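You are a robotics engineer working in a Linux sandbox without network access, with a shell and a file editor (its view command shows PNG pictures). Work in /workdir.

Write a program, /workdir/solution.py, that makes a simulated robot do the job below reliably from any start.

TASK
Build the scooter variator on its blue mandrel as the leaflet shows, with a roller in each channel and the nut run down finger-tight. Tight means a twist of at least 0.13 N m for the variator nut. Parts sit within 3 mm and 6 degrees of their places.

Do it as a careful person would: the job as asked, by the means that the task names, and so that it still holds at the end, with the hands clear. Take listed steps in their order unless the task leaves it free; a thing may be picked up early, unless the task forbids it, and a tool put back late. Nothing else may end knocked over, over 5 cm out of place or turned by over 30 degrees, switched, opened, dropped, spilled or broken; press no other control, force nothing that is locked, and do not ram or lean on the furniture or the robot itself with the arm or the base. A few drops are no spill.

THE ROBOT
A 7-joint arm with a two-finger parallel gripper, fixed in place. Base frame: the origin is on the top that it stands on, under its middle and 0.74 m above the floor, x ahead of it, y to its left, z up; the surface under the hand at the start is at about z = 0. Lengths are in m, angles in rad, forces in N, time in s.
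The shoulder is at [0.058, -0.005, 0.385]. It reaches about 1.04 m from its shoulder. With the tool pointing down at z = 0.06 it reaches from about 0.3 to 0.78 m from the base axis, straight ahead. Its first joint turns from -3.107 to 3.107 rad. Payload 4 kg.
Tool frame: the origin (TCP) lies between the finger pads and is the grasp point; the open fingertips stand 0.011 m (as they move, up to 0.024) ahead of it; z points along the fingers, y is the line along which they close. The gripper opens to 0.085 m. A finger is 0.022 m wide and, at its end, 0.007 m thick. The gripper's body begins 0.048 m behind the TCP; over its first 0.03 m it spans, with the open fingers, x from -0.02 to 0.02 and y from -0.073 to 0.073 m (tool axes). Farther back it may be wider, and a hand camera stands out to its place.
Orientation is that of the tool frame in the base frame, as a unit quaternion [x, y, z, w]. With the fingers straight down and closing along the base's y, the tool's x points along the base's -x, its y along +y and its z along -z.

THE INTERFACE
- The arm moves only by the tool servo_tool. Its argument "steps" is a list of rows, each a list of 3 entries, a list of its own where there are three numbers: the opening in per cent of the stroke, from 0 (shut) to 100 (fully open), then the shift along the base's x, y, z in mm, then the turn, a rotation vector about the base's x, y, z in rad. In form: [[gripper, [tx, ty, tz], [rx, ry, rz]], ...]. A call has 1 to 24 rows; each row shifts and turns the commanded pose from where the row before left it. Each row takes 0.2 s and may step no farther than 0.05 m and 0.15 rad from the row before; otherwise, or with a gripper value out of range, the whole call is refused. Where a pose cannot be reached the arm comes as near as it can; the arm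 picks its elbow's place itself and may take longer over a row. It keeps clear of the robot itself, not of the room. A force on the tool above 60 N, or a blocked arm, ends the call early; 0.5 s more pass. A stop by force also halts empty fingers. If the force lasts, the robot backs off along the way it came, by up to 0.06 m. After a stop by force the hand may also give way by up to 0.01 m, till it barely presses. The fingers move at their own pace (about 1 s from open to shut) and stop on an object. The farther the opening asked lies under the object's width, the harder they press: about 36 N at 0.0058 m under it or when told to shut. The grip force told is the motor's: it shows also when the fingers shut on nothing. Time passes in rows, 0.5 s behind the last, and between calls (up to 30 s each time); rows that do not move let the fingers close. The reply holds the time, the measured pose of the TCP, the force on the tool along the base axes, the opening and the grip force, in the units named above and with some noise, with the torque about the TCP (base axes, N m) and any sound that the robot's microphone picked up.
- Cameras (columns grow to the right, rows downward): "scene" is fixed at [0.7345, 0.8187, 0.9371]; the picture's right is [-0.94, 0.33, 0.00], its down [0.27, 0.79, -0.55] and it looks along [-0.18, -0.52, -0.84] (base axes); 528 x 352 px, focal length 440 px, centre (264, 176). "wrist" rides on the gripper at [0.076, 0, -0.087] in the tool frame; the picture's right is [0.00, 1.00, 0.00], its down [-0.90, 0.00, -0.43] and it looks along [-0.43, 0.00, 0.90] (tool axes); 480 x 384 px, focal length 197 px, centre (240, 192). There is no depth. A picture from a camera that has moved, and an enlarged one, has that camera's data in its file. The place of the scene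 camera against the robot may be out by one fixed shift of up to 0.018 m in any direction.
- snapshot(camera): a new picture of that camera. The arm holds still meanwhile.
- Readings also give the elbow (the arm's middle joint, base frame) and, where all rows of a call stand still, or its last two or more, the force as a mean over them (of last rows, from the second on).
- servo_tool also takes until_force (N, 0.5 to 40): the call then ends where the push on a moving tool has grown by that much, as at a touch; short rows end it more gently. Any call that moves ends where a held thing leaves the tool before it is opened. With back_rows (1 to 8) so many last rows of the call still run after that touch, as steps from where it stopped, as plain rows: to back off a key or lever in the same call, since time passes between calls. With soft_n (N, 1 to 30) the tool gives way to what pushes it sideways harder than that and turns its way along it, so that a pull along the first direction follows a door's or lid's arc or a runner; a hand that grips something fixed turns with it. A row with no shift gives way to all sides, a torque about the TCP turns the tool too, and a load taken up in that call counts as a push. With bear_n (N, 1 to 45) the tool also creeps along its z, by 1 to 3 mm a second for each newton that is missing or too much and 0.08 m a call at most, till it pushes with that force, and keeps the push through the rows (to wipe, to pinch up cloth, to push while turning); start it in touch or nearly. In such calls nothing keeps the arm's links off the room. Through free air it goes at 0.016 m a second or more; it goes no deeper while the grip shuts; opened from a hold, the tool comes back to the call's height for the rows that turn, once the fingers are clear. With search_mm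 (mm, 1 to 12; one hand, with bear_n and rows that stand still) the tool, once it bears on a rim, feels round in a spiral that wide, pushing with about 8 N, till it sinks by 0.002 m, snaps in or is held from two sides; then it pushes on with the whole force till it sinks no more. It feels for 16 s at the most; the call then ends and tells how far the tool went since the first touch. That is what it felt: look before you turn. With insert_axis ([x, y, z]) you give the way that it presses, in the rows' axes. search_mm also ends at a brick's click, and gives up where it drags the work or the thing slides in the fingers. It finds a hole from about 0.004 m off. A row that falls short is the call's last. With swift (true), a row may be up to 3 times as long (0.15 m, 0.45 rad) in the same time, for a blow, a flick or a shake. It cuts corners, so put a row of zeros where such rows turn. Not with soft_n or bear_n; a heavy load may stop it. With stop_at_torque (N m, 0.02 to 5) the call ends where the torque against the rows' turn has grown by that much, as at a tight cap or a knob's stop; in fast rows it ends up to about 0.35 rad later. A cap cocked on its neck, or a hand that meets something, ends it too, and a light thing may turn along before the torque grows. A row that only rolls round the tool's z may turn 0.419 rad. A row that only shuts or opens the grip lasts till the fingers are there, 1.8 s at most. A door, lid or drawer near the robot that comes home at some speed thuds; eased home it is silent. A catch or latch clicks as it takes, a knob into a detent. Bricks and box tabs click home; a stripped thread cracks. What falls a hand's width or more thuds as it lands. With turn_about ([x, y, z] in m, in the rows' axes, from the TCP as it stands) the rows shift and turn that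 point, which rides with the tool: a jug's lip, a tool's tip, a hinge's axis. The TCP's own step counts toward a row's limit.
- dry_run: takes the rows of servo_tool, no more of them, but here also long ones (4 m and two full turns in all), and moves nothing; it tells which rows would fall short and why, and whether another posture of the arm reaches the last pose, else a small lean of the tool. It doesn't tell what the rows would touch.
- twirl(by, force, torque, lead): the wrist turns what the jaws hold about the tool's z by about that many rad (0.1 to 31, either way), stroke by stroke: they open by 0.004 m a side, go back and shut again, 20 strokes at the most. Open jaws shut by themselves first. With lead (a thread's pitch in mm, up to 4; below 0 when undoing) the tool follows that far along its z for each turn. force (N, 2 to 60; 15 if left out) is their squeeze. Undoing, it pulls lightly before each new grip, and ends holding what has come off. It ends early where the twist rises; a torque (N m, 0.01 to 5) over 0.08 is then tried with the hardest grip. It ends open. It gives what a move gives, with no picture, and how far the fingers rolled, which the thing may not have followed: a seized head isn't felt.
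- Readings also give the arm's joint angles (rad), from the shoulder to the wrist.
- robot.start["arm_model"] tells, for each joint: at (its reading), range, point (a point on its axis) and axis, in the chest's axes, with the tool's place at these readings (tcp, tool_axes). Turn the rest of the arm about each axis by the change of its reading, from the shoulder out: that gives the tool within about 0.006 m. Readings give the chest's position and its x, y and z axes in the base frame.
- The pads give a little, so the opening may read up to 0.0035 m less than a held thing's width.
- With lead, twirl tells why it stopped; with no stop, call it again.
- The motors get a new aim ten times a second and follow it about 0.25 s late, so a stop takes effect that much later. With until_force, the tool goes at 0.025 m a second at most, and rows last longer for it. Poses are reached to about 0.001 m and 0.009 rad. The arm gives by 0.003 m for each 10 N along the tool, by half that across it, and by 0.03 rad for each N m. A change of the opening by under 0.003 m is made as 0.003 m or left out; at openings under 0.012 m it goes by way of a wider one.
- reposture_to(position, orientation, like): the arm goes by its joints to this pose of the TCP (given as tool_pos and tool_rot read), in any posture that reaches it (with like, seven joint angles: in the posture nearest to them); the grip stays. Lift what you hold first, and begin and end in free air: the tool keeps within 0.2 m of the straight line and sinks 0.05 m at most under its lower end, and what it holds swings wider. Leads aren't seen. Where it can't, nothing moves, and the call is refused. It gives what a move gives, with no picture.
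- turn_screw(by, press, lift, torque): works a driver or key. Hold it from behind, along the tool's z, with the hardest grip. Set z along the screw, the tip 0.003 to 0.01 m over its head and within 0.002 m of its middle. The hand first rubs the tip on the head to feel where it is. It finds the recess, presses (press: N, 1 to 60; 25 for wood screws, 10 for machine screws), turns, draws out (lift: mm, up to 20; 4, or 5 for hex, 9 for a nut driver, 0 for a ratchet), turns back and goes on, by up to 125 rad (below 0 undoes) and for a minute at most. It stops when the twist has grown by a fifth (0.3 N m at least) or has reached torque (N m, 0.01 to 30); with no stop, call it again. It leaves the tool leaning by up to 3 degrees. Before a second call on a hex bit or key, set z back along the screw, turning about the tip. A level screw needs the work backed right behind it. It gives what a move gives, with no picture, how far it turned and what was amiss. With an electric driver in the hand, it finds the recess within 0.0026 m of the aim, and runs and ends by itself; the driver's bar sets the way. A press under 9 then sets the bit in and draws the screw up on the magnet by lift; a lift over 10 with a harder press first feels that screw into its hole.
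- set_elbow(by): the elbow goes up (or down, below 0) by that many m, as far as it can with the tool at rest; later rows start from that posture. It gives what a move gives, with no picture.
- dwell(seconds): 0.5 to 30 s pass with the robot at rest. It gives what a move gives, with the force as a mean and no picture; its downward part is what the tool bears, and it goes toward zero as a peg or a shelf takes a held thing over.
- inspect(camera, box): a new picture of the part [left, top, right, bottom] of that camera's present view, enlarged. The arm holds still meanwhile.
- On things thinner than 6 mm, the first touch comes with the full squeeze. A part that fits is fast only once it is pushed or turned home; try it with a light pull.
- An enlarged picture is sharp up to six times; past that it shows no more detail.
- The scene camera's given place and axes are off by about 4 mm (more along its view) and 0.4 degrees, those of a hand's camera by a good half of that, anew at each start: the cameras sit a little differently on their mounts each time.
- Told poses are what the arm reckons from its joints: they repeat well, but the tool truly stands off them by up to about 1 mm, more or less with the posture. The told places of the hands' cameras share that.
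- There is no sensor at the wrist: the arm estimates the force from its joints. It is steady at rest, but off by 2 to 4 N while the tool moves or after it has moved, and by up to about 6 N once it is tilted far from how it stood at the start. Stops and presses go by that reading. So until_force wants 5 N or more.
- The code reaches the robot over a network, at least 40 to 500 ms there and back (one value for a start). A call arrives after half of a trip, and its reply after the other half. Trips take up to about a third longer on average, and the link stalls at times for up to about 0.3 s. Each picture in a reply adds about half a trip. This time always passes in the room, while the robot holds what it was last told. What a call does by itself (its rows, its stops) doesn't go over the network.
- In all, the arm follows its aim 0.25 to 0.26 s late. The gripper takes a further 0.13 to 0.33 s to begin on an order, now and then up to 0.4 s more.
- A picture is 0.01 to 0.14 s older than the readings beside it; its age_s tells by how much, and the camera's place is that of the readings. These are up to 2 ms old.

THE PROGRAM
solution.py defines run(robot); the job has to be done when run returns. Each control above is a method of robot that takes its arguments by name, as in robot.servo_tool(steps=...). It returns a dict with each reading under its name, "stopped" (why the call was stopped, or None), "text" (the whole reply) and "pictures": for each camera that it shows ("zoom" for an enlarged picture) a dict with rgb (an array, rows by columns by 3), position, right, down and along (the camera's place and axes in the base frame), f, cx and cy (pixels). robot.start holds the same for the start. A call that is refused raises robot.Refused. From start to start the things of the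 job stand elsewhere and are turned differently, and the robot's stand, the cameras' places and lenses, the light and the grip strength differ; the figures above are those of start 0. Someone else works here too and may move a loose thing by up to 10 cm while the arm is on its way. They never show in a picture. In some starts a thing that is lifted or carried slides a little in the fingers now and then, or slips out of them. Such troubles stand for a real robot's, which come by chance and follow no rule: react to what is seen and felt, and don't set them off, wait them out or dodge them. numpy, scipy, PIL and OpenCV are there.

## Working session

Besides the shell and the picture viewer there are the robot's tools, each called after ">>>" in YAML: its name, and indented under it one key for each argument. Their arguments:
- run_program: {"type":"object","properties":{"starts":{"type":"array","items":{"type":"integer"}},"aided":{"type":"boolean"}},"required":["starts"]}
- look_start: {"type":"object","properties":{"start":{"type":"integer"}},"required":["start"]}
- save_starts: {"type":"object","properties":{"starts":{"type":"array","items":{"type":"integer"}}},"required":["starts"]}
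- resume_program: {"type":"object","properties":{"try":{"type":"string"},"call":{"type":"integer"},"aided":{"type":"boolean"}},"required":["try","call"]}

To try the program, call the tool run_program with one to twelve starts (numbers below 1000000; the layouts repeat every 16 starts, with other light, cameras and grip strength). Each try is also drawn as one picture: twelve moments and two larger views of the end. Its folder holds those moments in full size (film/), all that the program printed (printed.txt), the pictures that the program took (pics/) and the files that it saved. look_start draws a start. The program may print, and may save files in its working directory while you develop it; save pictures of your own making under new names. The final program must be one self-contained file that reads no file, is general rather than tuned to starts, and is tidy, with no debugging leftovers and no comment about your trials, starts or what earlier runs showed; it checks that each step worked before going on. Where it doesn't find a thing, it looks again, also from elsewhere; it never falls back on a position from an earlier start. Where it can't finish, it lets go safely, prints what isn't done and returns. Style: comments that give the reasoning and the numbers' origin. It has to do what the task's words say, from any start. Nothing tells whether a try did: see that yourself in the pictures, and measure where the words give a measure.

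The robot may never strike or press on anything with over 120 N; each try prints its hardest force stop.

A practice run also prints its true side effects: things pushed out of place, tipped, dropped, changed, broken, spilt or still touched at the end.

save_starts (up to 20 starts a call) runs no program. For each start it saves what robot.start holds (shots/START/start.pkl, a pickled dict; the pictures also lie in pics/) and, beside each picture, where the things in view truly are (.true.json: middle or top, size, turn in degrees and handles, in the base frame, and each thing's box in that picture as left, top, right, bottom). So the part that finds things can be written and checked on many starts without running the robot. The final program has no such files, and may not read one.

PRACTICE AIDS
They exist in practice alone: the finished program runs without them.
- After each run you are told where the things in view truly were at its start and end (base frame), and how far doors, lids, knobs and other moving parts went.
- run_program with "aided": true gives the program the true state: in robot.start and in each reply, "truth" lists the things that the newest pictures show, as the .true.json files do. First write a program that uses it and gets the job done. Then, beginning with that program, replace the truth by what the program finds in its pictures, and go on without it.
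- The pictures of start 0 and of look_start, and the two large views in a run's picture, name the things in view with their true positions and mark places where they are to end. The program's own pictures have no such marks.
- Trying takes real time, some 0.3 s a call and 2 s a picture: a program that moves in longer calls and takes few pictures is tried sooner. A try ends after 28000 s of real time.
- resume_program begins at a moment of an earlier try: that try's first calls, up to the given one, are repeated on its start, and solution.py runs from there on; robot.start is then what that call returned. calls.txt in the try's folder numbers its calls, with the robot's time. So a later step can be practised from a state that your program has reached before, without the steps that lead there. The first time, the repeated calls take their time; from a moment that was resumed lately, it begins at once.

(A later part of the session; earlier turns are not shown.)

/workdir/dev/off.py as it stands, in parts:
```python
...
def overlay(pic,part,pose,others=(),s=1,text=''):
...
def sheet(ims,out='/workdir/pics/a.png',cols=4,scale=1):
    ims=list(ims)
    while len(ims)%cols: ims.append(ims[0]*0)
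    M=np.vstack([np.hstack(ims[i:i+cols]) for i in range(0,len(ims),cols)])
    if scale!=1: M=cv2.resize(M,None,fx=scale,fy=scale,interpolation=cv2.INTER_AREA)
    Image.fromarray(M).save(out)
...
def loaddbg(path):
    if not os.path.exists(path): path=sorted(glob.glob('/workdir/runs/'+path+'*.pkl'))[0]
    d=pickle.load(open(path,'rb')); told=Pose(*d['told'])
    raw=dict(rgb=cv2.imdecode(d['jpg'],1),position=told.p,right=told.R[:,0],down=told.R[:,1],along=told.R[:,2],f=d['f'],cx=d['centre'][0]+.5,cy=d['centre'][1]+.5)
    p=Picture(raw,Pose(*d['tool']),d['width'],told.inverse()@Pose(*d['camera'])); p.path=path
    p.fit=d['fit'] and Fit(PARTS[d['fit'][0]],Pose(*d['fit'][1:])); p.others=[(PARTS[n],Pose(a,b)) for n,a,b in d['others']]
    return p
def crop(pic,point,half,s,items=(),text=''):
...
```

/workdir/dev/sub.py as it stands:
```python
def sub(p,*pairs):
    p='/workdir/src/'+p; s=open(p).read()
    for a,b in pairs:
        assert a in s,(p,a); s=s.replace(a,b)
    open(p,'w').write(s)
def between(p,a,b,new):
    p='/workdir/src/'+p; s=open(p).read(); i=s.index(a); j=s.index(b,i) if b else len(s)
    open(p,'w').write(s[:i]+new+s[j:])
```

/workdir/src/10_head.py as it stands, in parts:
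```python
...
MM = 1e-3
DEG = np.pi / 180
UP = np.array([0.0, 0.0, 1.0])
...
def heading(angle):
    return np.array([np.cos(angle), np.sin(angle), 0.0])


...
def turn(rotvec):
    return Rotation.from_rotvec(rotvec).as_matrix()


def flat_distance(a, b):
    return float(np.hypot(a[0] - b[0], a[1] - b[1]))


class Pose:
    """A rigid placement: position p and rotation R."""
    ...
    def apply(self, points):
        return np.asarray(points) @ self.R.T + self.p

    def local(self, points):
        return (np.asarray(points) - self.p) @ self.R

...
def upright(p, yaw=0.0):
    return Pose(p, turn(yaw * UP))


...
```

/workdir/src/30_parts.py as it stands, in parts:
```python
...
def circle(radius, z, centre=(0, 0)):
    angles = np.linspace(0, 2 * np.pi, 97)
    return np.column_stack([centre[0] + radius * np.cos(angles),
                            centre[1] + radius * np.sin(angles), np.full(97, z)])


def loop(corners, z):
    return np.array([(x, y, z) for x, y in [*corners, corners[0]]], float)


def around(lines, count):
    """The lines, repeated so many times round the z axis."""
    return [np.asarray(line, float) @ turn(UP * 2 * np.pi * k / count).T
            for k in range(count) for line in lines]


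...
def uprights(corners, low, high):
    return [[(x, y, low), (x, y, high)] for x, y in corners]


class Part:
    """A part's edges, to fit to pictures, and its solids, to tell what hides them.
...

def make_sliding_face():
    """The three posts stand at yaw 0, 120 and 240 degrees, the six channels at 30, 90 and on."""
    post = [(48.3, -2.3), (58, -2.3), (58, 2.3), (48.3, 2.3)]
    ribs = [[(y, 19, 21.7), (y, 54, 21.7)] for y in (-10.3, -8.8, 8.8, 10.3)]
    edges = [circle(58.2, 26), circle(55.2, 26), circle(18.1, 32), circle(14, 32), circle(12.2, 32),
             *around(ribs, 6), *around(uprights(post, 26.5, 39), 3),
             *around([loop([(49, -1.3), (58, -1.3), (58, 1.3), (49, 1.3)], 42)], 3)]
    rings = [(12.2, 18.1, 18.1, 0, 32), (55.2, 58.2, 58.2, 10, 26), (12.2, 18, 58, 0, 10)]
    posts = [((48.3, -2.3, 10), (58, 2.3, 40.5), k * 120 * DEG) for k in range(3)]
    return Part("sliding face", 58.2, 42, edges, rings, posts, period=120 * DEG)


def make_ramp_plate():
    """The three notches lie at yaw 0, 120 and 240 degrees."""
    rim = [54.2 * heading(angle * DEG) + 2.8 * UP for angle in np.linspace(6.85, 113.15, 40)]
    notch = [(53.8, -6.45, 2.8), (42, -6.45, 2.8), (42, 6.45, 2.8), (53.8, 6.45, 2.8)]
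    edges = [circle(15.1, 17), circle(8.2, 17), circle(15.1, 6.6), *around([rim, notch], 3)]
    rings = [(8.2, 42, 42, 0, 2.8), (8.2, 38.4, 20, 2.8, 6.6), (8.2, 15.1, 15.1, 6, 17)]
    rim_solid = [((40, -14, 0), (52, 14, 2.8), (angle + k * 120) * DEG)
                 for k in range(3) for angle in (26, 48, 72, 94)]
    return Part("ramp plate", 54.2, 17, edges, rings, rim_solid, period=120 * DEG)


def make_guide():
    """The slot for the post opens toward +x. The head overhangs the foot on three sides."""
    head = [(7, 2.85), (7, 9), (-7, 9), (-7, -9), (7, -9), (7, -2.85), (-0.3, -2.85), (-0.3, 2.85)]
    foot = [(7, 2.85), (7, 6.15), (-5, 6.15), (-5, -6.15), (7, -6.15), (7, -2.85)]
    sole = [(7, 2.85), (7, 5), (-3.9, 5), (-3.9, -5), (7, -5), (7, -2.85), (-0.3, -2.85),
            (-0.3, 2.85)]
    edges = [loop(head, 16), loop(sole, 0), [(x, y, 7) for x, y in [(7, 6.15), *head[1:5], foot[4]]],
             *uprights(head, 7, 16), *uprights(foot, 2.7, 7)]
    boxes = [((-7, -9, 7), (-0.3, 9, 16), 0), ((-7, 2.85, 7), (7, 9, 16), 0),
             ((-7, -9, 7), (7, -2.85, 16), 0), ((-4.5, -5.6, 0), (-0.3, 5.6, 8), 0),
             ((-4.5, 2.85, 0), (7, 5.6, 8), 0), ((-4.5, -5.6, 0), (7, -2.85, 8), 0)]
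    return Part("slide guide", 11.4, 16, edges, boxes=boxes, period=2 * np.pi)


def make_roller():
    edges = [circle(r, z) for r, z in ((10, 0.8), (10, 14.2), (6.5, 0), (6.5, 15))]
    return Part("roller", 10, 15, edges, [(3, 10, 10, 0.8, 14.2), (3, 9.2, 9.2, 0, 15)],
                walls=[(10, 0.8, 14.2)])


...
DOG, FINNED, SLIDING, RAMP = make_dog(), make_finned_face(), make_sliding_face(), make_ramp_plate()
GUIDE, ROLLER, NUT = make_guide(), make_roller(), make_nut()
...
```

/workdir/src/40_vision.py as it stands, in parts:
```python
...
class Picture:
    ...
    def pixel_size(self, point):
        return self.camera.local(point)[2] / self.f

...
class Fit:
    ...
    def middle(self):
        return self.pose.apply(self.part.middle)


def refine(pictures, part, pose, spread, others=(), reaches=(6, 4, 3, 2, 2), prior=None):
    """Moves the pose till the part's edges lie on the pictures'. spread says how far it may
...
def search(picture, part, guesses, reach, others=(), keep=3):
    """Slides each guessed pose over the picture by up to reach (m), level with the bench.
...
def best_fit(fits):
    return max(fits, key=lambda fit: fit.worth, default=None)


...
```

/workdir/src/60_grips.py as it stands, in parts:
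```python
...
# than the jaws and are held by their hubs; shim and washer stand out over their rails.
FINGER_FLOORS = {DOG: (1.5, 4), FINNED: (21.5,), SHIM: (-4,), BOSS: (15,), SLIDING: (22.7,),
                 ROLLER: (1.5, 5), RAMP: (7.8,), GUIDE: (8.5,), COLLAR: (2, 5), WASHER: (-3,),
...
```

>>> resume_program:
  try: "011_start2"
  call: 298

```text
start 2: the program ran to its end; ended at 615 s after 26 calls; force stops 0; side effects: vr roller3 is still touched; picture: runs/015_start2/film.png
truly, at the start (base frame, m): starter dog middle [0.115, 0.531, 0.005], turned -157.0 degrees; finned drive face middle [0.089, 0.732, 0.016], turned -105.0 degrees; copper shim middle [0.205, 0.445, 0.015], turned -90.0 degrees; long drive boss middle [0.28, 0.66, 0.018], turned -4.0 degrees; sliding face middle [0.425, 0.771, 0.021], turned 13.0 degrees; roller weight middle [0.314, 0.276, 0.01], turned 126.0 degrees; roller weight middle [0.203, 0.624, 0.01], turned -10.0 degrees; roller weight middle [0.211, 0.72, 0.01], turned 56.0 degrees; roller weight middle [0.37, 0.623, 0.01], turned -128.0 degrees; roller weight middle [0.169, 0.255, 0.01], turned -112.0 degrees; roller weight middle [0.374, 0.494, 0.01], turned 117.0 degrees; ramp plate middle [0.299, 0.411, 0.009], turned 90.0 degrees; slide guide middle [0.216, 0.499, 0.008], turned -179.0 degrees; slide guide middle [0.417, 0.283, 0.008], turned 103.0 degrees; slide guide middle [0.376, 0.297, 0.008], turned 153.0 degrees; spacer collar middle [0.091, 0.426, 0.006], turned -58.0 degrees
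truly, at the end (base frame, m): finned drive face middle [0.295, 0.55, 0.05], turned -134.0 degrees; long drive boss middle [0.295, 0.55, 0.085], turned -22.0 degrees; sliding face middle [0.295, 0.55, 0.088], turned 30.0 degrees; roller weight middle [0.295, 0.522, 0.088], turned 90.0 degrees; roller weight middle [0.272, 0.536, 0.088], turned 30.0 degrees; roller weight middle [0.211, 0.72, 0.01], turned 56.0 degrees; roller weight middle [0.304, 0.546, 0.225], turned -114.0 degrees; roller weight middle [0.319, 0.564, 0.088], turned -150.0 degrees; roller weight middle [0.295, 0.577, 0.088], turned 90.0 degrees; ramp plate middle [0.299, 0.411, 0.009], turned 90.0 degrees; slide guide middle [0.216, 0.499, 0.008], turned -179.0 degrees; slide guide middle [0.417, 0.283, 0.008], turned 103.0 degrees; slide guide middle [0.376, 0.297, 0.008], turned 153.0 degrees; spacer collar middle [0.091, 0.426, 0.006], turned -58.0 degrees; steel washer middle [0.205, 0.385, 0.015], turned -90.0 degrees; variator nut middle [0.48, 0.265, 0.007], turned 25.0 degrees
 0.8  -1.7  -1.72  1.57] nom [ 1.15  1.01  0.    0.83  0.    1.31 -1.09] [0.331 0.602 0.22 ]
neutral t 525.4 [ 0.45  1.13 -1.76  1.57 -2.01 -1.74  1.09] nom [ 1.15  0.43  0.    1.6   0.    1.11 -1.1 ] [0.248 0.419 0.32 ]
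 elbow t 528.8 [ 0.8   0.49 -0.52  1.58 -2.88 -1.14  1.81] nom [ 1.15  0.43  0.    1.59  0.    1.11 -1.1 ] [0.248 0.42  0.32 ]
steer t 541.5 [ 1.03  0.44 -0.19  1.58 -0.05 -0.7   0.13] nom [ 1.16  0.43  0.    1.59 -0.02 -0.7   0.02] [0.37  0.693 0.705]
 elbow t 542.7 [ 1.03  0.44 -0.19  1.58 -0.05 -0.7   0.13] nom [ 1.16  0.43  0.    1.59 -0.02 -0.7   0.02] [0.37  0.694 0.705]
steer t 550.8 [ 1.13  0.44 -0.02  1.58  0.01  1.12 -0.  ] nom [ 1.15  0.43  0.    1.59 -0.    1.12  0.  ] [0.247 0.42  0.32 ]
rep t 552.0 [ 1.09  0.46 -0.02  1.56  0.    1.13  0.04] nom [ 1.11  0.45  0.    1.56 -0.    1.13  0.04] [0.269 0.42  0.319]
arc 0.6 0.25 -1.5 0.3 t 555.3 [ 1.52  0.86  0.46  1.15 -0.04  1.18 -1.54] nom [ 1.31  0.83  0.    1.14  0.33  1.22 -1.78] [0.305 0.548 0.25 ]
arc 0.33 0.22 -1.5 0.3 t 557.9 [ 1.61  0.43  0.66  2.17  0.05  0.64 -1.68] nom [ 1.11  0.38  0.    2.16  0.44  0.71 -2.11] [0.278 0.247 0.22 ]
arc 0.33 0.22 1.5 0.3 t 564.2 [-0.24  0.75 -1.21  2.13  0.58  0.75  1.07] nom [ 0.57  0.38  0.    2.16 -0.47  0.72  2.16] [0.278 0.248 0.22 ]
arc 0.6 0.25 1.5 0.3 t 567.7 [ 0.59  1.07 -1.06  1.1   0.61  1.3   1.2 ] nom [ 1.    0.83  0.    1.13 -0.31  1.22  1.76] [0.307 0.548 0.25 ]
arc 0.6 0.25 2.6 0.0 t 571.1 [ 0.74  1.08 -1.12  1.08  0.92  1.46  2.09] nom [1.15 0.83 0.   1.11 0.   1.22 2.6 ] [0.306 0.548 0.249]
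arc 0.6 0.25 -2.6 0.0 t 580.9 [ 1.13  0.82 -0.04  1.13  0.02  1.19 -2.61] nom [ 1.15  0.81  0.    1.14 -0.    1.18 -2.6 ] [0.305 0.548 0.249]
arc 0.3 0.25 2.6 0.0 t 590.0 [-0.43  0.72 -1.47  2.17  0.83  1.06  1.65] nom [ 0.54  0.22  0.    2.2  -0.01  0.72  2.62] [0.316 0.156 0.249]
arc 0.3 0.25 -2.6 0.0 t 599.8 [ 0.4   0.23 -0.17  2.2   0.06  0.71 -2.66] nom [ 0.55  0.22  0.    2.2   0.    0.71 -2.6 ] [0.316 0.156 0.249]
arc 0.6 0.25 0 0.0 t 606.6 [ 0.8   0.97 -0.84  1.1   0.69  1.34 -0.41] nom [ 1.15  0.82  0.    1.12  0.    1.2  -0.01] [0.306 0.548 0.249]
arc 0.4 0.22 0.8 0.8 t 609.9 [-0.79  0.98 -1.18  2.33  1.19  0.11  0.15] nom [-0.03  0.56  0.    2.36 -1.53  0.78  2.82] [0.401 0.209 0.221]
arc 0.4 0.22 -0.8 0.8 t 611.8 [-0.38  0.62 -0.61  2.53  0.7  -0.5   0.3 ] nom None [0.402 0.209 0.221]
arc 0.6 0.25 0 0.0 t 614.9 [ 0.95  0.86 -0.43  1.11  0.34  1.23 -0.21] nom [ 1.15  0.82  0.    1.13 -0.    1.2  -0.  ] [0.305 0.547 0.249]
```

```bash
cd /workdir && cat runs/015_start2/printed.txt
```

```text
[-0.00049664  0.0002567  -0.00020568] [[1.0, -0.0, 0.0], [0.0, 1.0, -0.0], [-0.0, 0.0, 1.0]]
spun t 523.0 [ 0.82  1.37 -1.6   0.8  -1.7  -1.72  1.57] nom [ 1.15  1.01  0.    0.83  0.    1.31 -1.09] [0.331 0.602 0.22 ]
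neutral t 525.4 [ 0.45  1.13 -1.76  1.57 -2.01 -1.74  1.09] nom [ 1.15  0.43  0.    1.6   0.    1.11 -1.1 ] [0.248 0.419 0.32 ]
 elbow t 528.8 [ 0.8   0.49 -0.52  1.58 -2.88 -1.14  1.81] nom [ 1.15  0.43  0.    1.59  0.    1.11 -1.1 ] [0.248 0.42  0.32 ]
steer t 541.5 [ 1.03  0.44 -0.19  1.58 -0.05 -0.7   0.13] nom [ 1.16  0.43  0.    1.59 -0.02 -0.7   0.02] [0.37  0.693 0.705]
 elbow t 542.7 [ 1.03  0.44 -0.19  1.58 -0.05 -0.7   0.13] nom [ 1.16  0.43  0.    1.59 -0.02 -0.7   0.02] [0.37  0.694 0.705]
steer t 550.8 [ 1.13  0.44 -0.02  1.58  0.01  1.12 -0.  ] nom [ 1.15  0.43  0.    1.59 -0.    1.12  0.  ] [0.247 0.42  0.32 ]
rep t 552.0 [ 1.09  0.46 -0.02  1.56  0.    1.13  0.04] nom [ 1.11  0.45  0.    1.56 -0.    1.13  0.04] [0.269 0.42  0.319]
arc 0.6 0.25 -1.5 0.3 t 555.3 [ 1.52  0.86  0.46  1.15 -0.04  1.18 -1.54] nom [ 1.31  0.83  0.    1.14  0.33  1.22 -1.78] [0.305 0.548 0.25 ]
arc 0.33 0.22 -1.5 0.3 t 557.9 [ 1.61  0.43  0.66  2.17  0.05  0.64 -1.68] nom [ 1.11  0.38  0.    2.16  0.44  0.71 -2.11] [0.278 0.247 0.22 ]
arc 0.33 0.22 1.5 0.3 t 564.2 [-0.24  0.75 -1.21  2.13  0.58  0.75  1.07] nom [ 0.57  0.38  0.    2.16 -0.47  0.72  2.16] [0.278 0.248 0.22 ]
arc 0.6 0.25 1.5 0.3 t 567.7 [ 0.59  1.07 -1.06  1.1   0.61  1.3   1.2 ] nom [ 1.    0.83  0.    1.13 -0.31  1.22  1.76] [0.307 0.548 0.25 ]
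arc 0.6 0.25 2.6 0.0 t 571.1 [ 0.74  1.08 -1.12  1.08  0.92  1.46  2.09] nom [1.15 0.83 0.   1.11 0.   1.22 2.6 ] [0.306 0.548 0.249]
arc 0.6 0.25 -2.6 0.0 t 580.9 [ 1.13  0.82 -0.04  1.13  0.02  1.19 -2.61] nom [ 1.15  0.81  0.    1.14 -0.    1.18 -2.6 ] [0.305 0.548 0.249]
arc 0.3 0.25 2.6 0.0 t 590.0 [-0.43  0.72 -1.47  2.17  0.83  1.06  1.65] nom [ 0.54  0.22  0.    2.2  -0.01  0.72  2.62] [0.316 0.156 0.249]
arc 0.3 0.25 -2.6 0.0 t 599.8 [ 0.4   0.23 -0.17  2.2   0.06  0.71 -2.66] nom [ 0.55  0.22  0.    2.2   0.    0.71 -2.6 ] [0.316 0.156 0.249]
arc 0.6 0.25 0 0.0 t 606.6 [ 0.8   0.97 -0.84  1.1   0.69  1.34 -0.41] nom [ 1.15  0.82  0.    1.12  0.    1.2  -0.01] [0.306 0.548 0.249]
arc 0.4 0.22 0.8 0.8 t 609.9 [-0.79  0.98 -1.18  2.33  1.19  0.11  0.15] nom [-0.03  0.56  0.    2.36 -1.53  0.78  2.82] [0.401 0.209 0.221]
arc 0.4 0.22 -0.8 0.8 t 611.8 [-0.38  0.62 -0.61  2.53  0.7  -0.5   0.3 ] nom None [0.402 0.209 0.221]
arc 0.6 0.25 0 0.0 t 614.9 [ 0.95  0.86 -0.43  1.11  0.34  1.23 -0.21] nom [ 1.15  0.82  0.    1.13 -0.    1.2  -0.  ] [0.305 0.547 0.249]
```

```bash
cd /workdir
grep -h -E "_check_|_hand_|reached|closed" runs/011_start1/log.txt runs/011_start2/log.txt | grep -v slide | cut -c1-130 | head -120
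```

```text
  closed 44.1 for 45.4 33
  d013_hand_starter 0.831 at [632.7 215.1 162.8] [0.48 -0.00 0.40] [0.33 0.65 0.13]
  reached 56.4 over seat; planned 56
  d014_check_starter 0.885 at [631.9 215.3 30.5] [-0.66 0.34 1.6] [0.10 -0.18 -7.2]
  closed 30 for 30.2 33.5
  d020_hand_finned 0.965 at [632.9 215.5 173.4] [0.62 -0.01 0.55] [0.05 0.21 0.42]
  reached 20.1 over seat; planned 20
  d021_check_finned 0.982 at [632.7 215.6 49.9] [-0.09 0.18 0.48] [-0.09 -0.04 1.1]
  closed 29.6 for 30.2 33.7
  d025_hand_copper 0.911 at [632.6 215.1 159.6] [0.74 -0.01 0.07] [0.14 -0.07 0.19]
  reached 28.5 over seat; planned 18
  d026_hand_copper 0.885 at [631.9 215.1 161.1] [0.20 0.01 -0.08] [-0.17 -0.41 -0.20]
  reached 18.4 over seat; planned 18
  d027_check_copper 0.97 at [632.8 215.6 66.1] [0.18 0.24 0.22] [-0.27 0.35 5.5]
  closed 23.9 for 24 33.9
  d030_hand_drive 0.868 at [632.3 215.1 175.9] [0.52 -0.01 0.09] [0.42 0.13 -0.40]
  reached 0.0453 over seat; planned 0
  d031_check_drive 0.925 at [632.1 215.4 85.6] [-0.54 0.02 1.2] [0.04 -0.17 1.4]
  closed 35 for 36.2 34.3
  d034_hand_sliding 0.914 at [632.8 215.2 179.9] [0.64 -0.05 0.13] [0.12 -0.18 0.09]
  reached 0.0885 over seat; planned 0
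  d035_check_sliding 0.923 at [633.5 215.7 88.5] [0.53 -0.67 0.66] [-0.15 0.13 0.04]
  closed 14.8 for 15 33.7
  d038_hand_roller 0.996 at [653.5 237.3 112.1] [-0.12 -0.06 0.72] [0.11 0.13 -0.29]
  reached 5.69 over seat; planned 7.3
  d039_check_roller 0.802 at [649.3 233.0 96.8] [-6.3 10.4 -0.58] [0.49 -0.20 0.94]
  closed 20.1 for 20 33.7
  closed 14.8 for 15 34
  d044_hand_roller 0.965 at [611.3 194.4 112.0] [0.64 -0.14 0.24] [1.2 0.01 -0.11]
  reached 7.82 over seat; planned 8.02
  d045_check_roller 0.75 at [610.7 194.6 96.0] [-0.29 9.6 0.89] [-9.2 9.9 0.97]
  closed 14.8 for 15 33.6
  d048_hand_roller 1 at [661.6 207.4 112.2] [0.54 -0.01 0.33] [-0.44 0.01 0.05]
  reached 6.69 over seat; planned 6.86
  d049_check_roller 0.763 at [655.8 207.0 97.6] [-6.0 11.2 2.1] [-1.7 -3.9 0.64]
  closed 20.1 for 20 33.3
  closed 14.8 for 15 34
  d054_hand_roller 1 at [603.2 222.5 112.2] [0.01 -0.00 0.42] [0.14 -0.06 -0.37]
  reached 7.56 over seat; planned 7.04
  d055_check_roller 0.647 at [605.5 221.8 90.9] [-2.6 4.5 -0.75] [-2.2 6.9 -1.1]
  closed 14.8 for 15 33.9
  d058_hand_roller 0.998 at [624.2 245.2 111.9] [0.46 0.02 0.26] [0.24 0.11 -0.50]
  reached 6.35 over seat; planned 7.36
  d059_check_roller 0.741 at [625.0 240.8 91.5] [-3.9 5.2 -0.75] [-0.04 -2.4 0.13]
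  closed 20.1 for 20 33.8
  closed 14.8 for 15 34.2
  d064_hand_roller 0.959 at [639.7 186.4 112.0] [1.6 -0.01 0.19] [-0.55 0.10 -0.21]
  reached 7.49 over seat; planned 7.08
  d065_check_roller 0.652 at [638.3 188.2 92.0] [-2.8 5.6 1.7] [3.0 2.6 0.48]
  closed 28.9 for 30.2 33.4
  d068_hand_ramp 0.847 at [633.9 214.7 168.0] [0.73 -0.09 -0.37] [0.26 0.07 0.20]
  reached -3.28 over seat; planned 0
  d069_check_ramp 0.946 at [632.4 215.9 106.9] [0.46 0.37 -3.5] [-0.12 -0.08 0.26]
  closed 17.9 for 18 33.8
  reached 14.4 over seat; planned 0
  reached 14.5 over seat; planned 0
  reached 14.3 over seat; planned 0
  reached 15 over seat; planned 0
  reached 14.8 over seat; planned 0
  reached 14.8 over seat; planned -1.39e-14
  closed 17.9 for 18 33.9
  reached 10.2 over seat; planned 0
  reached 10.1 over seat; planned 0
  reached 10.5 over seat; planned 0
  reached 10.2 over seat; planned 0
  reached 10 over seat; planned 0
  reached 10 over seat; planned 0
  closed 17.9 for 18 34
  reached 8.06 over seat; planned 0
  reached 8.59 over seat; planned 0
  reached 8.12 over seat; planned 0
  reached 8.15 over seat; planned 1.39e-14
  reached 7.99 over seat; planned 0
  reached 8.03 over seat; planned 0
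  closed 17.9 for 18 33.9
  reached 1.94 over seat; planned 0
  closed 17.9 for 18 34
  reached 2.62 over seat; planned 1.39e-14
  reached 2.49 over seat; planned 0
  reached 0.491 over seat; planned 0
  closed 17.9 for 18 33.9
  reached 0.115 over seat; planned 0
  closed 25.1 for 26 34
  d110_hand_spacer 0.899 at [633.7 215.2 168.1] [0.82 -0.00 -3.5] [-0.20 -0.49 1.3]
  reached -2.05 over seat; planned -1.39e-14
  d111_check_spacer 0.876 at [632.1 215.2 121.8] [-0.57 0.11 -3.1] [0.17 0.26 1.1]
  closed 27.7 for 28.2 34.1
  d115_hand_washer 0.867 at [632.5 215.5 160.6] [0.49 -0.01 -0.13] [0.26 -0.01 -0.18]
  reached -2.94 over seat; planned 0
  d116_check_washer 0.946 at [632.8 214.7 128.5] [0.09 -0.63 -3.6] [-0.21 0.21 4.4]
  closed 44.1 for 45.4 38.8
  d016_hand_starter 0.836 at [296.1 548.3 163.7] [0.47 -0.69 0.21] [0.17 0.65 0.12]
  reached 55.3 over seat; planned 56
  d017_check_starter 0.886 at [295.3 549.0 30.7] [0.03 -0.35 1.5] [-0.19 -0.31 0.78]
  closed 29.3 for 30.2 39.8
  d020_hand_finned 0.975 at [295.8 549.9 174.7] [0.54 -0.69 0.11] [-0.04 0.18 0.08]
  reached 23.4 over seat; planned 24
  d021_check_finned 0.979 at [295.3 549.8 49.8] [-0.34 0.38 0.13] [0.01 -0.05 0.61]
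  closed 29.6 for 30.2 39.1
  d025_hand_copper 0.954 at [296.4 549.1 160.7] [0.83 -0.72 0.01] [-0.00 0.18 -0.31]
  reached 18.2 over seat; planned 18
  d026_check_copper 0.976 at [294.9 550.1 65.5] [-0.51 0.80 -0.68] [-0.16 -0.03 5.4]
  closed 23.8 for 24 39.7
  d029_hand_drive 0.909 at [296.0 548.5 176.1] [0.67 -0.71 0.02] [0.12 -0.10 -0.69]
  reached 0.227 over seat; planned 0
  d030_check_drive 0.932 at [295.1 548.9 85.6] [-0.26 -0.38 0.91] [0.07 -0.05 4.5]
  closed 35.9 for 36.2 40
  d033_hand_sliding 0.929 at [295.6 549.0 180.1] [0.94 -0.67 0.17] [-0.06 -0.12 -0.17]
  reached -0.0695 over seat; planned 0
  d034_check_sliding 0.932 at [295.7 549.6 88.2] [0.11 -0.40 0.02] [-0.12 -0.02 -0.25]
  closed 14.8 for 15 40
  d037_hand_roller 0.912 at [296.2 580.1 111.6] [0.69 -0.68 0.37] [0.04 -0.07 -0.39]
  reached 6.94 over seat; planned 6.65
  d038_check_roller 0.835 at [295.2 573.1 96.7] [-6.7 10.0 -0.27] [0.18 0.22 0.67]
  closed 14.8 for 15 39.8
  d041_hand_roller 0.965 at [297.0 520.4 112.5] [2.4 -0.28 0.23] [-1.5 -0.03 -1.6]
  reached 7.75 over seat; planned 7.67
  d042_check_roller 0.769 at [294.2 518.7 96.3] [0.03 9.6 1.2] [13.3 3.1 0.11]
  closed 14.8 for 15 39.5
  d045_hand_roller 1 at [322.8 564.7 113.5] [0.84 -0.69 -0.13] [-0.22 0.10 -0.22]
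```

```bash
cd /workdir && python - <<'E'
import sys; sys.path.insert(0,'dev')
from sub import *
between('30_parts.py','def make_sliding_face','def make_roller','''def make_sliding_face():
    """The three posts stand at yaw 0, 120 and 240 degrees, the six channels at 30, 90 and on."""
    post = [(47.1, -2.55), (57.7, -2.55), (57.7, 2.55), (47.1, 2.55)]
    crown = [(48.35, -1.28), (57.7, -1.28), (57.7, 1.28), (48.35, 1.28)]
    ribs = [[(y, 19, 22), (y, 54, 22)] for y in (-10.32, -8.94, 8.94, 10.32)]
    edges = [circle(58.2, 26), circle(55.05, 26), *(circle(r, 32) for r in (12.2, 14, 18.1)),
             *around(ribs, 6), *around([*uprights(post, 26.5, 39), loop(crown, 42.1)], 3)]
    rings = [(12.2, 18.1, 18.1, 0, 32), (55.05, 58.2, 58.2, 10, 26), (12.2, 18, 58, 0, 10)]
    boxes = [((47.1, -2.55, 10), (57.7, 2.55, 40.5), k * 120 * DEG) for k in range(3)]
    boxes += [((17, y - 0.69, 10), (55, y + 0.69, 22), (30 + 60 * k) * DEG)
              for k in range(6) for y in (-9.63, 9.63)]
    return Part("sliding face", 58.2, 42, edges, rings, boxes, period=120 * DEG)


def make_ramp_plate():
    """The three notches lie at yaw 0, 120 and 240 degrees."""
    rim = [54.2 * heading(angle * DEG) + 2.83 * UP for angle in np.linspace(6.8, 113.2, 40)]
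    notch = [(x, y, 2.83) for x, y in ((53.8, -6.42), (41.8, -6.42), (41.8, 6.42), (53.8, 6.42))]
    edges = [circle(15.1, 17), circle(8.2, 17), circle(15.1, 7.1), *around([rim, notch], 3)]
    rings = [(8.2, 41.8, 41.8, 0, 2.8), (8.2, 38.15, 20, 2.8, 7), (8.2, 15.1, 15.1, 6, 17)]
    rim_solid = [((40, -14, 0), (52, 14, 2.8), (angle + k * 120) * DEG)
                 for k in range(3) for angle in (26, 48, 72, 94)]
    return Part("ramp plate", 54.2, 17, edges, rings, rim_solid, period=120 * DEG)


def make_guide():
    """The slot for the post opens toward +x. The head overhangs the foot on three sides."""
    slot = [(6.95, -2.95), (-0.45, -2.95), (-0.45, 2.95), (6.95, 2.95)]
    head = [(6.95, 9), (-7, 9), (-7, -9), (6.95, -9)]
    foot = [(6.95, 6.05), (-5, 6.05), (-5, -6.05), (6.95, -6.05)]
    sole = [(6.95, 5), (-3.9, 5), (-3.9, -5), (6.95, -5)]
    edges = [loop(head + slot, 16), loop(sole + slot, 0), loop([foot[0], *head, foot[3]], 7)[:-1],
             *uprights(head, 7, 16), *uprights(foot, 2.7, 7), *uprights(slot, 0, 16)]
    boxes = [box for back, side, low, high in ((-7, 9, 7, 16), (-4.5, 5.6, 0, 8)) for box in (
        ((back, -side, low), (-0.45, side, high), 0), ((back, 2.95, low), (6.95, side, high), 0),
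        ((back, -side, low), (6.95, -2.95, high), 0))]
    return Part("slide guide", 11.4, 16, edges, boxes=boxes, period=2 * np.pi)


''')
sub('60_grips.py',('SLIDING: (22.7,)','SLIDING: (23.2,)'))
E
cat > dev/t_chk.py <<'E'
import sys; sys.path.insert(0,'dev')
from off import *
ims=[]
for f in sorted(glob.glob('runs/011_start*/d*check_roller.pkl')):
    p=loaddbg(f)
    S=[b for a,b in p.others if a is SLIDING][0]
    t=time.time()
    others=[(a,b) for a,b in p.others if a is not SLIDING]
    sf=refine([p],SLIDING,S,(.0007,.0007,.0005,.003,.003,.03),others)
    seats=[sf.pose@upright([0,0,0],(30+60*k)*DEG)@Pose([0.0277,0.0075,0.021],turn([np.pi/2,0,0])) for k in range(6)]
    seat=min(seats,key=lambda s:flat_distance(s.apply(ROLLER.middle),p.fit.middle))
    others.append((SLIDING,sf.pose))
    fit=best_fit([refine([p],ROLLER,g,(.001,.001,.0005,.05,.05,.05),others,prior=seat) for g in [seat,*search(p,ROLLER,[seat],0.002,others)]])
    print(f[5:],'S %.2f'%sf.share,np.round((sf.pose.p-S.p)/MM,1),'roller %.2f'%fit.share,np.round(seat.local(fit.middle)/MM-ROLLER.middle/MM,1),round(time.time()-t,1))
    ims.append(overlay(p,ROLLER,fit.pose,others))
sheet(ims[:6],cols=3)
E
python dev/t_chk.py
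```

```text
011_start1/d039_check_roller.pkl S 0.98 [ 0.  -0.3  0. ] roller 0.72 [-0.2  0.4  0.2] 0.4
011_start1/d045_check_roller.pkl S 0.98 [ 0.1 -0.2  0.1] roller 0.68 [0.1 0.9 0.6] 0.4
011_start1/d049_check_roller.pkl S 0.95 [ 0.  -0.5  0.1] roller 0.62 [-0.3  0.5  0. ] 0.4
011_start1/d055_check_roller.pkl S 0.97 [ 0.4 -0.3  0.1] roller 0.65 [-0.1  0.6  0.6] 0.4
011_start1/d059_check_roller.pkl S 0.94 [ 0.2 -0.7 -0. ] roller 0.69 [-0.2  0.5  0.3] 0.4
011_start1/d065_check_roller.pkl S 0.93 [-0.1 -0.3  0.1] roller 0.64 [-0.2  0.3  0.1] 0.4
011_start2/d038_check_roller.pkl S 0.98 [ 0.7 -0.5 -0.3] roller 0.76 [-0.2  0.4  0. ] 0.4
011_start2/d042_check_roller.pkl S 0.97 [ 0.3 -0.2 -0.3] roller 0.76 [ 0.   0.8 -0.7] 0.4
011_start2/d046_check_roller.pkl S 0.95 [-0.  -0.3 -0.6] roller 0.65 [-0.2  0.2 -0.3] 0.4
011_start2/d050_check_roller.pkl S 0.97 [ 0.1 -0.7 -0.7] roller 0.67 [-0.   0.8 -0.1] 0.4
```

View /workdir/pics/a.png

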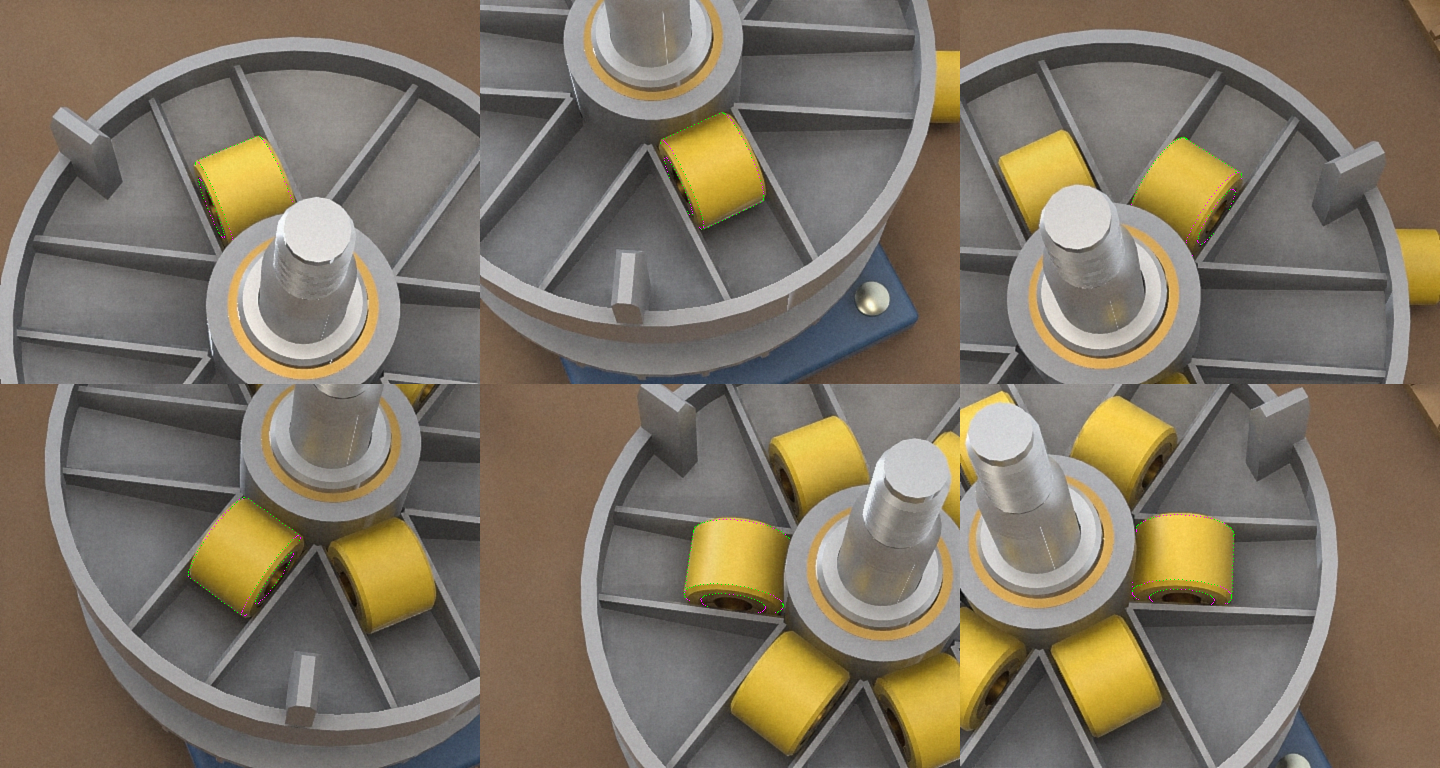

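```bash
cd /workdir && cat > dev/t_rol.py <<'E'
import sys; sys.path.insert(0,'dev')
from off import *
fs=sorted(glob.glob('runs/011_start*/d*hover_roller.pkl'))[:8]+sorted(glob.glob('runs/011_start*/d*find_roller.pkl'))[:4]
ims=[]
for f in fs:
    p=loaddbg(f)
    ims.append(crop(p,p.fit.middle,0.017/p.pixel_size(p.fit.middle),160/(0.017/p.pixel_size(p.fit.middle)),[(ROLLER,p.fit.pose)],f[9:22])[:319,:319])
sheet(ims,cols=4)
E
python dev/t_rol.py
```

```text
(no output)
```

View /workdir/pics/a.png

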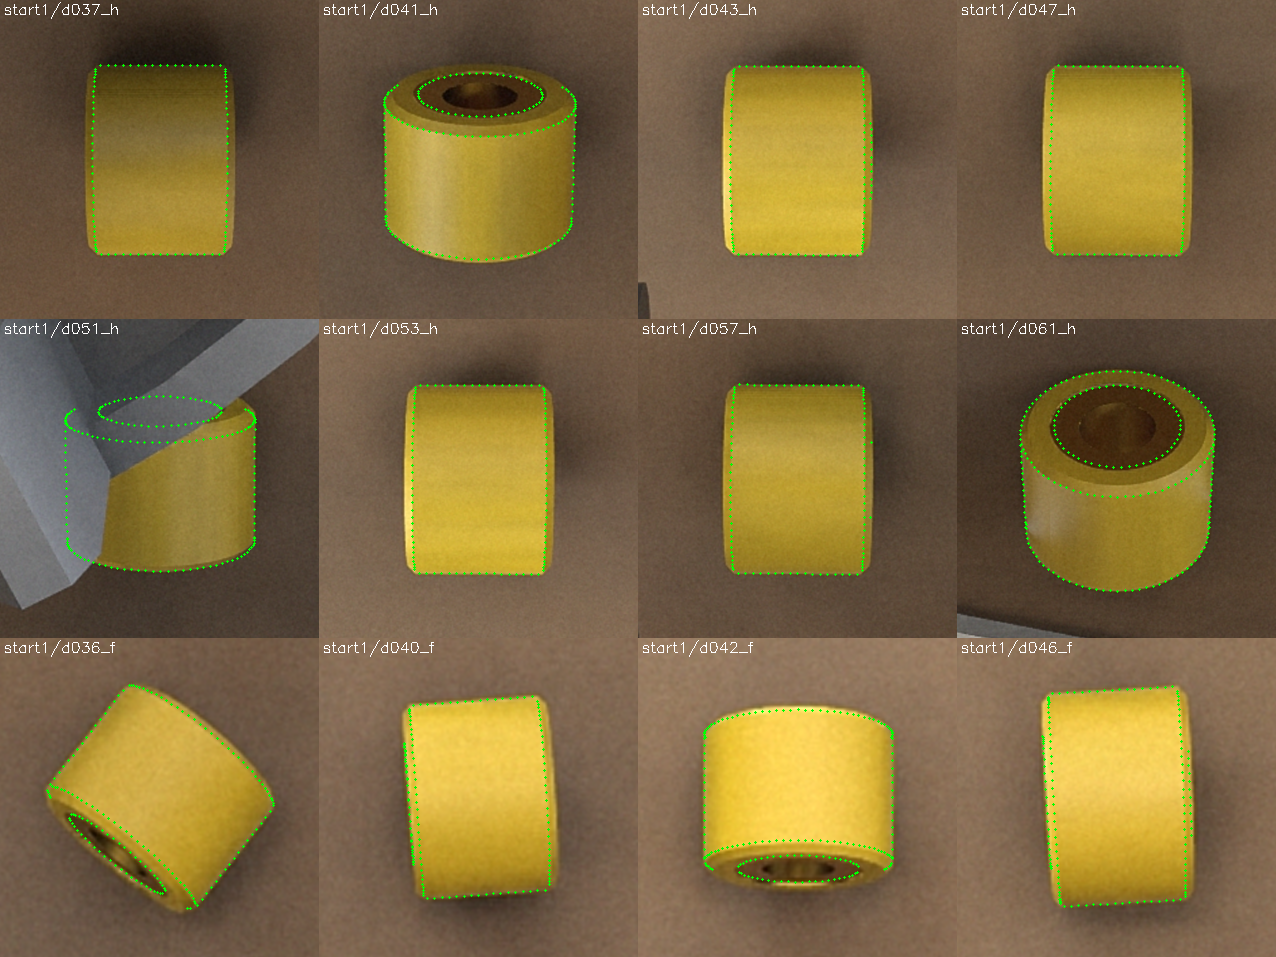

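```bash
cd /workdir && cat > dev/t_rol.py <<'E'
import sys; sys.path.insert(0,'dev')
from off import *
G={k:[loaddbg(f) for f in sorted(glob.glob('runs/011_start*/d*%s_roller.pkl'%k))[:10]] for k in ('hover','find','hand')}
for c,core in ((None,6.5),(0.8,6.5),(0.9,6.7),(1.0,6.7),(1.0,6.9)):
    if c is None: P=ROLLER
    else:
        e=[circle(r,z) for r,z in ((10,c),(10,15-c),(10-c,0),(10-c,15),(core,0),(core,15))]
        P=Part("roller",10,15,e,[(4,10,10,c,15-c),(4,10-c,10-c,0,15)],walls=[(10,c,15-c)])
    out=[]
    for k,ps in G.items():
        F=[refine([p],P,p.fit.pose,(.002,.002,.002,.01,.01,.1),p.others) for p in ps]
        out.append('%s share %.2f dz %.2f+-%.2f'%(k,np.mean([f.share for f in F]),np.mean([f.middle[2]-p.fit.middle[2] for f,p in zip(F,ps)])/MM if k=='hand' else np.mean([f.middle[2] for f in F])/MM-10,np.std([f.middle[2] for f in F])/MM))
    print(c,core,*out)
E
python dev/t_rol.py
```

```text
None 6.5 hover share 0.85 dz 1.33+-0.74 find share 0.79 dz 2.09+-0.39 hand share 0.99 dz -0.01+-0.49
0.8 6.5 hover share 0.89 dz 1.25+-0.21 find share 0.80 dz 1.60+-0.46 hand share 0.99 dz -0.01+-0.49
0.9 6.7 hover share 0.90 dz 1.85+-0.28 find share 0.80 dz 2.24+-0.42 hand share 0.97 dz 0.23+-0.60
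1.0 6.7 hover share 0.86 dz 2.09+-0.31 find share 0.79 dz 2.71+-0.37 hand share 0.92 dz 1.54+-1.21
1.0 6.9 hover share 0.86 dz 2.14+-0.31 find share 0.79 dz 2.70+-0.34 hand share 0.92 dz 1.54+-1.21
```

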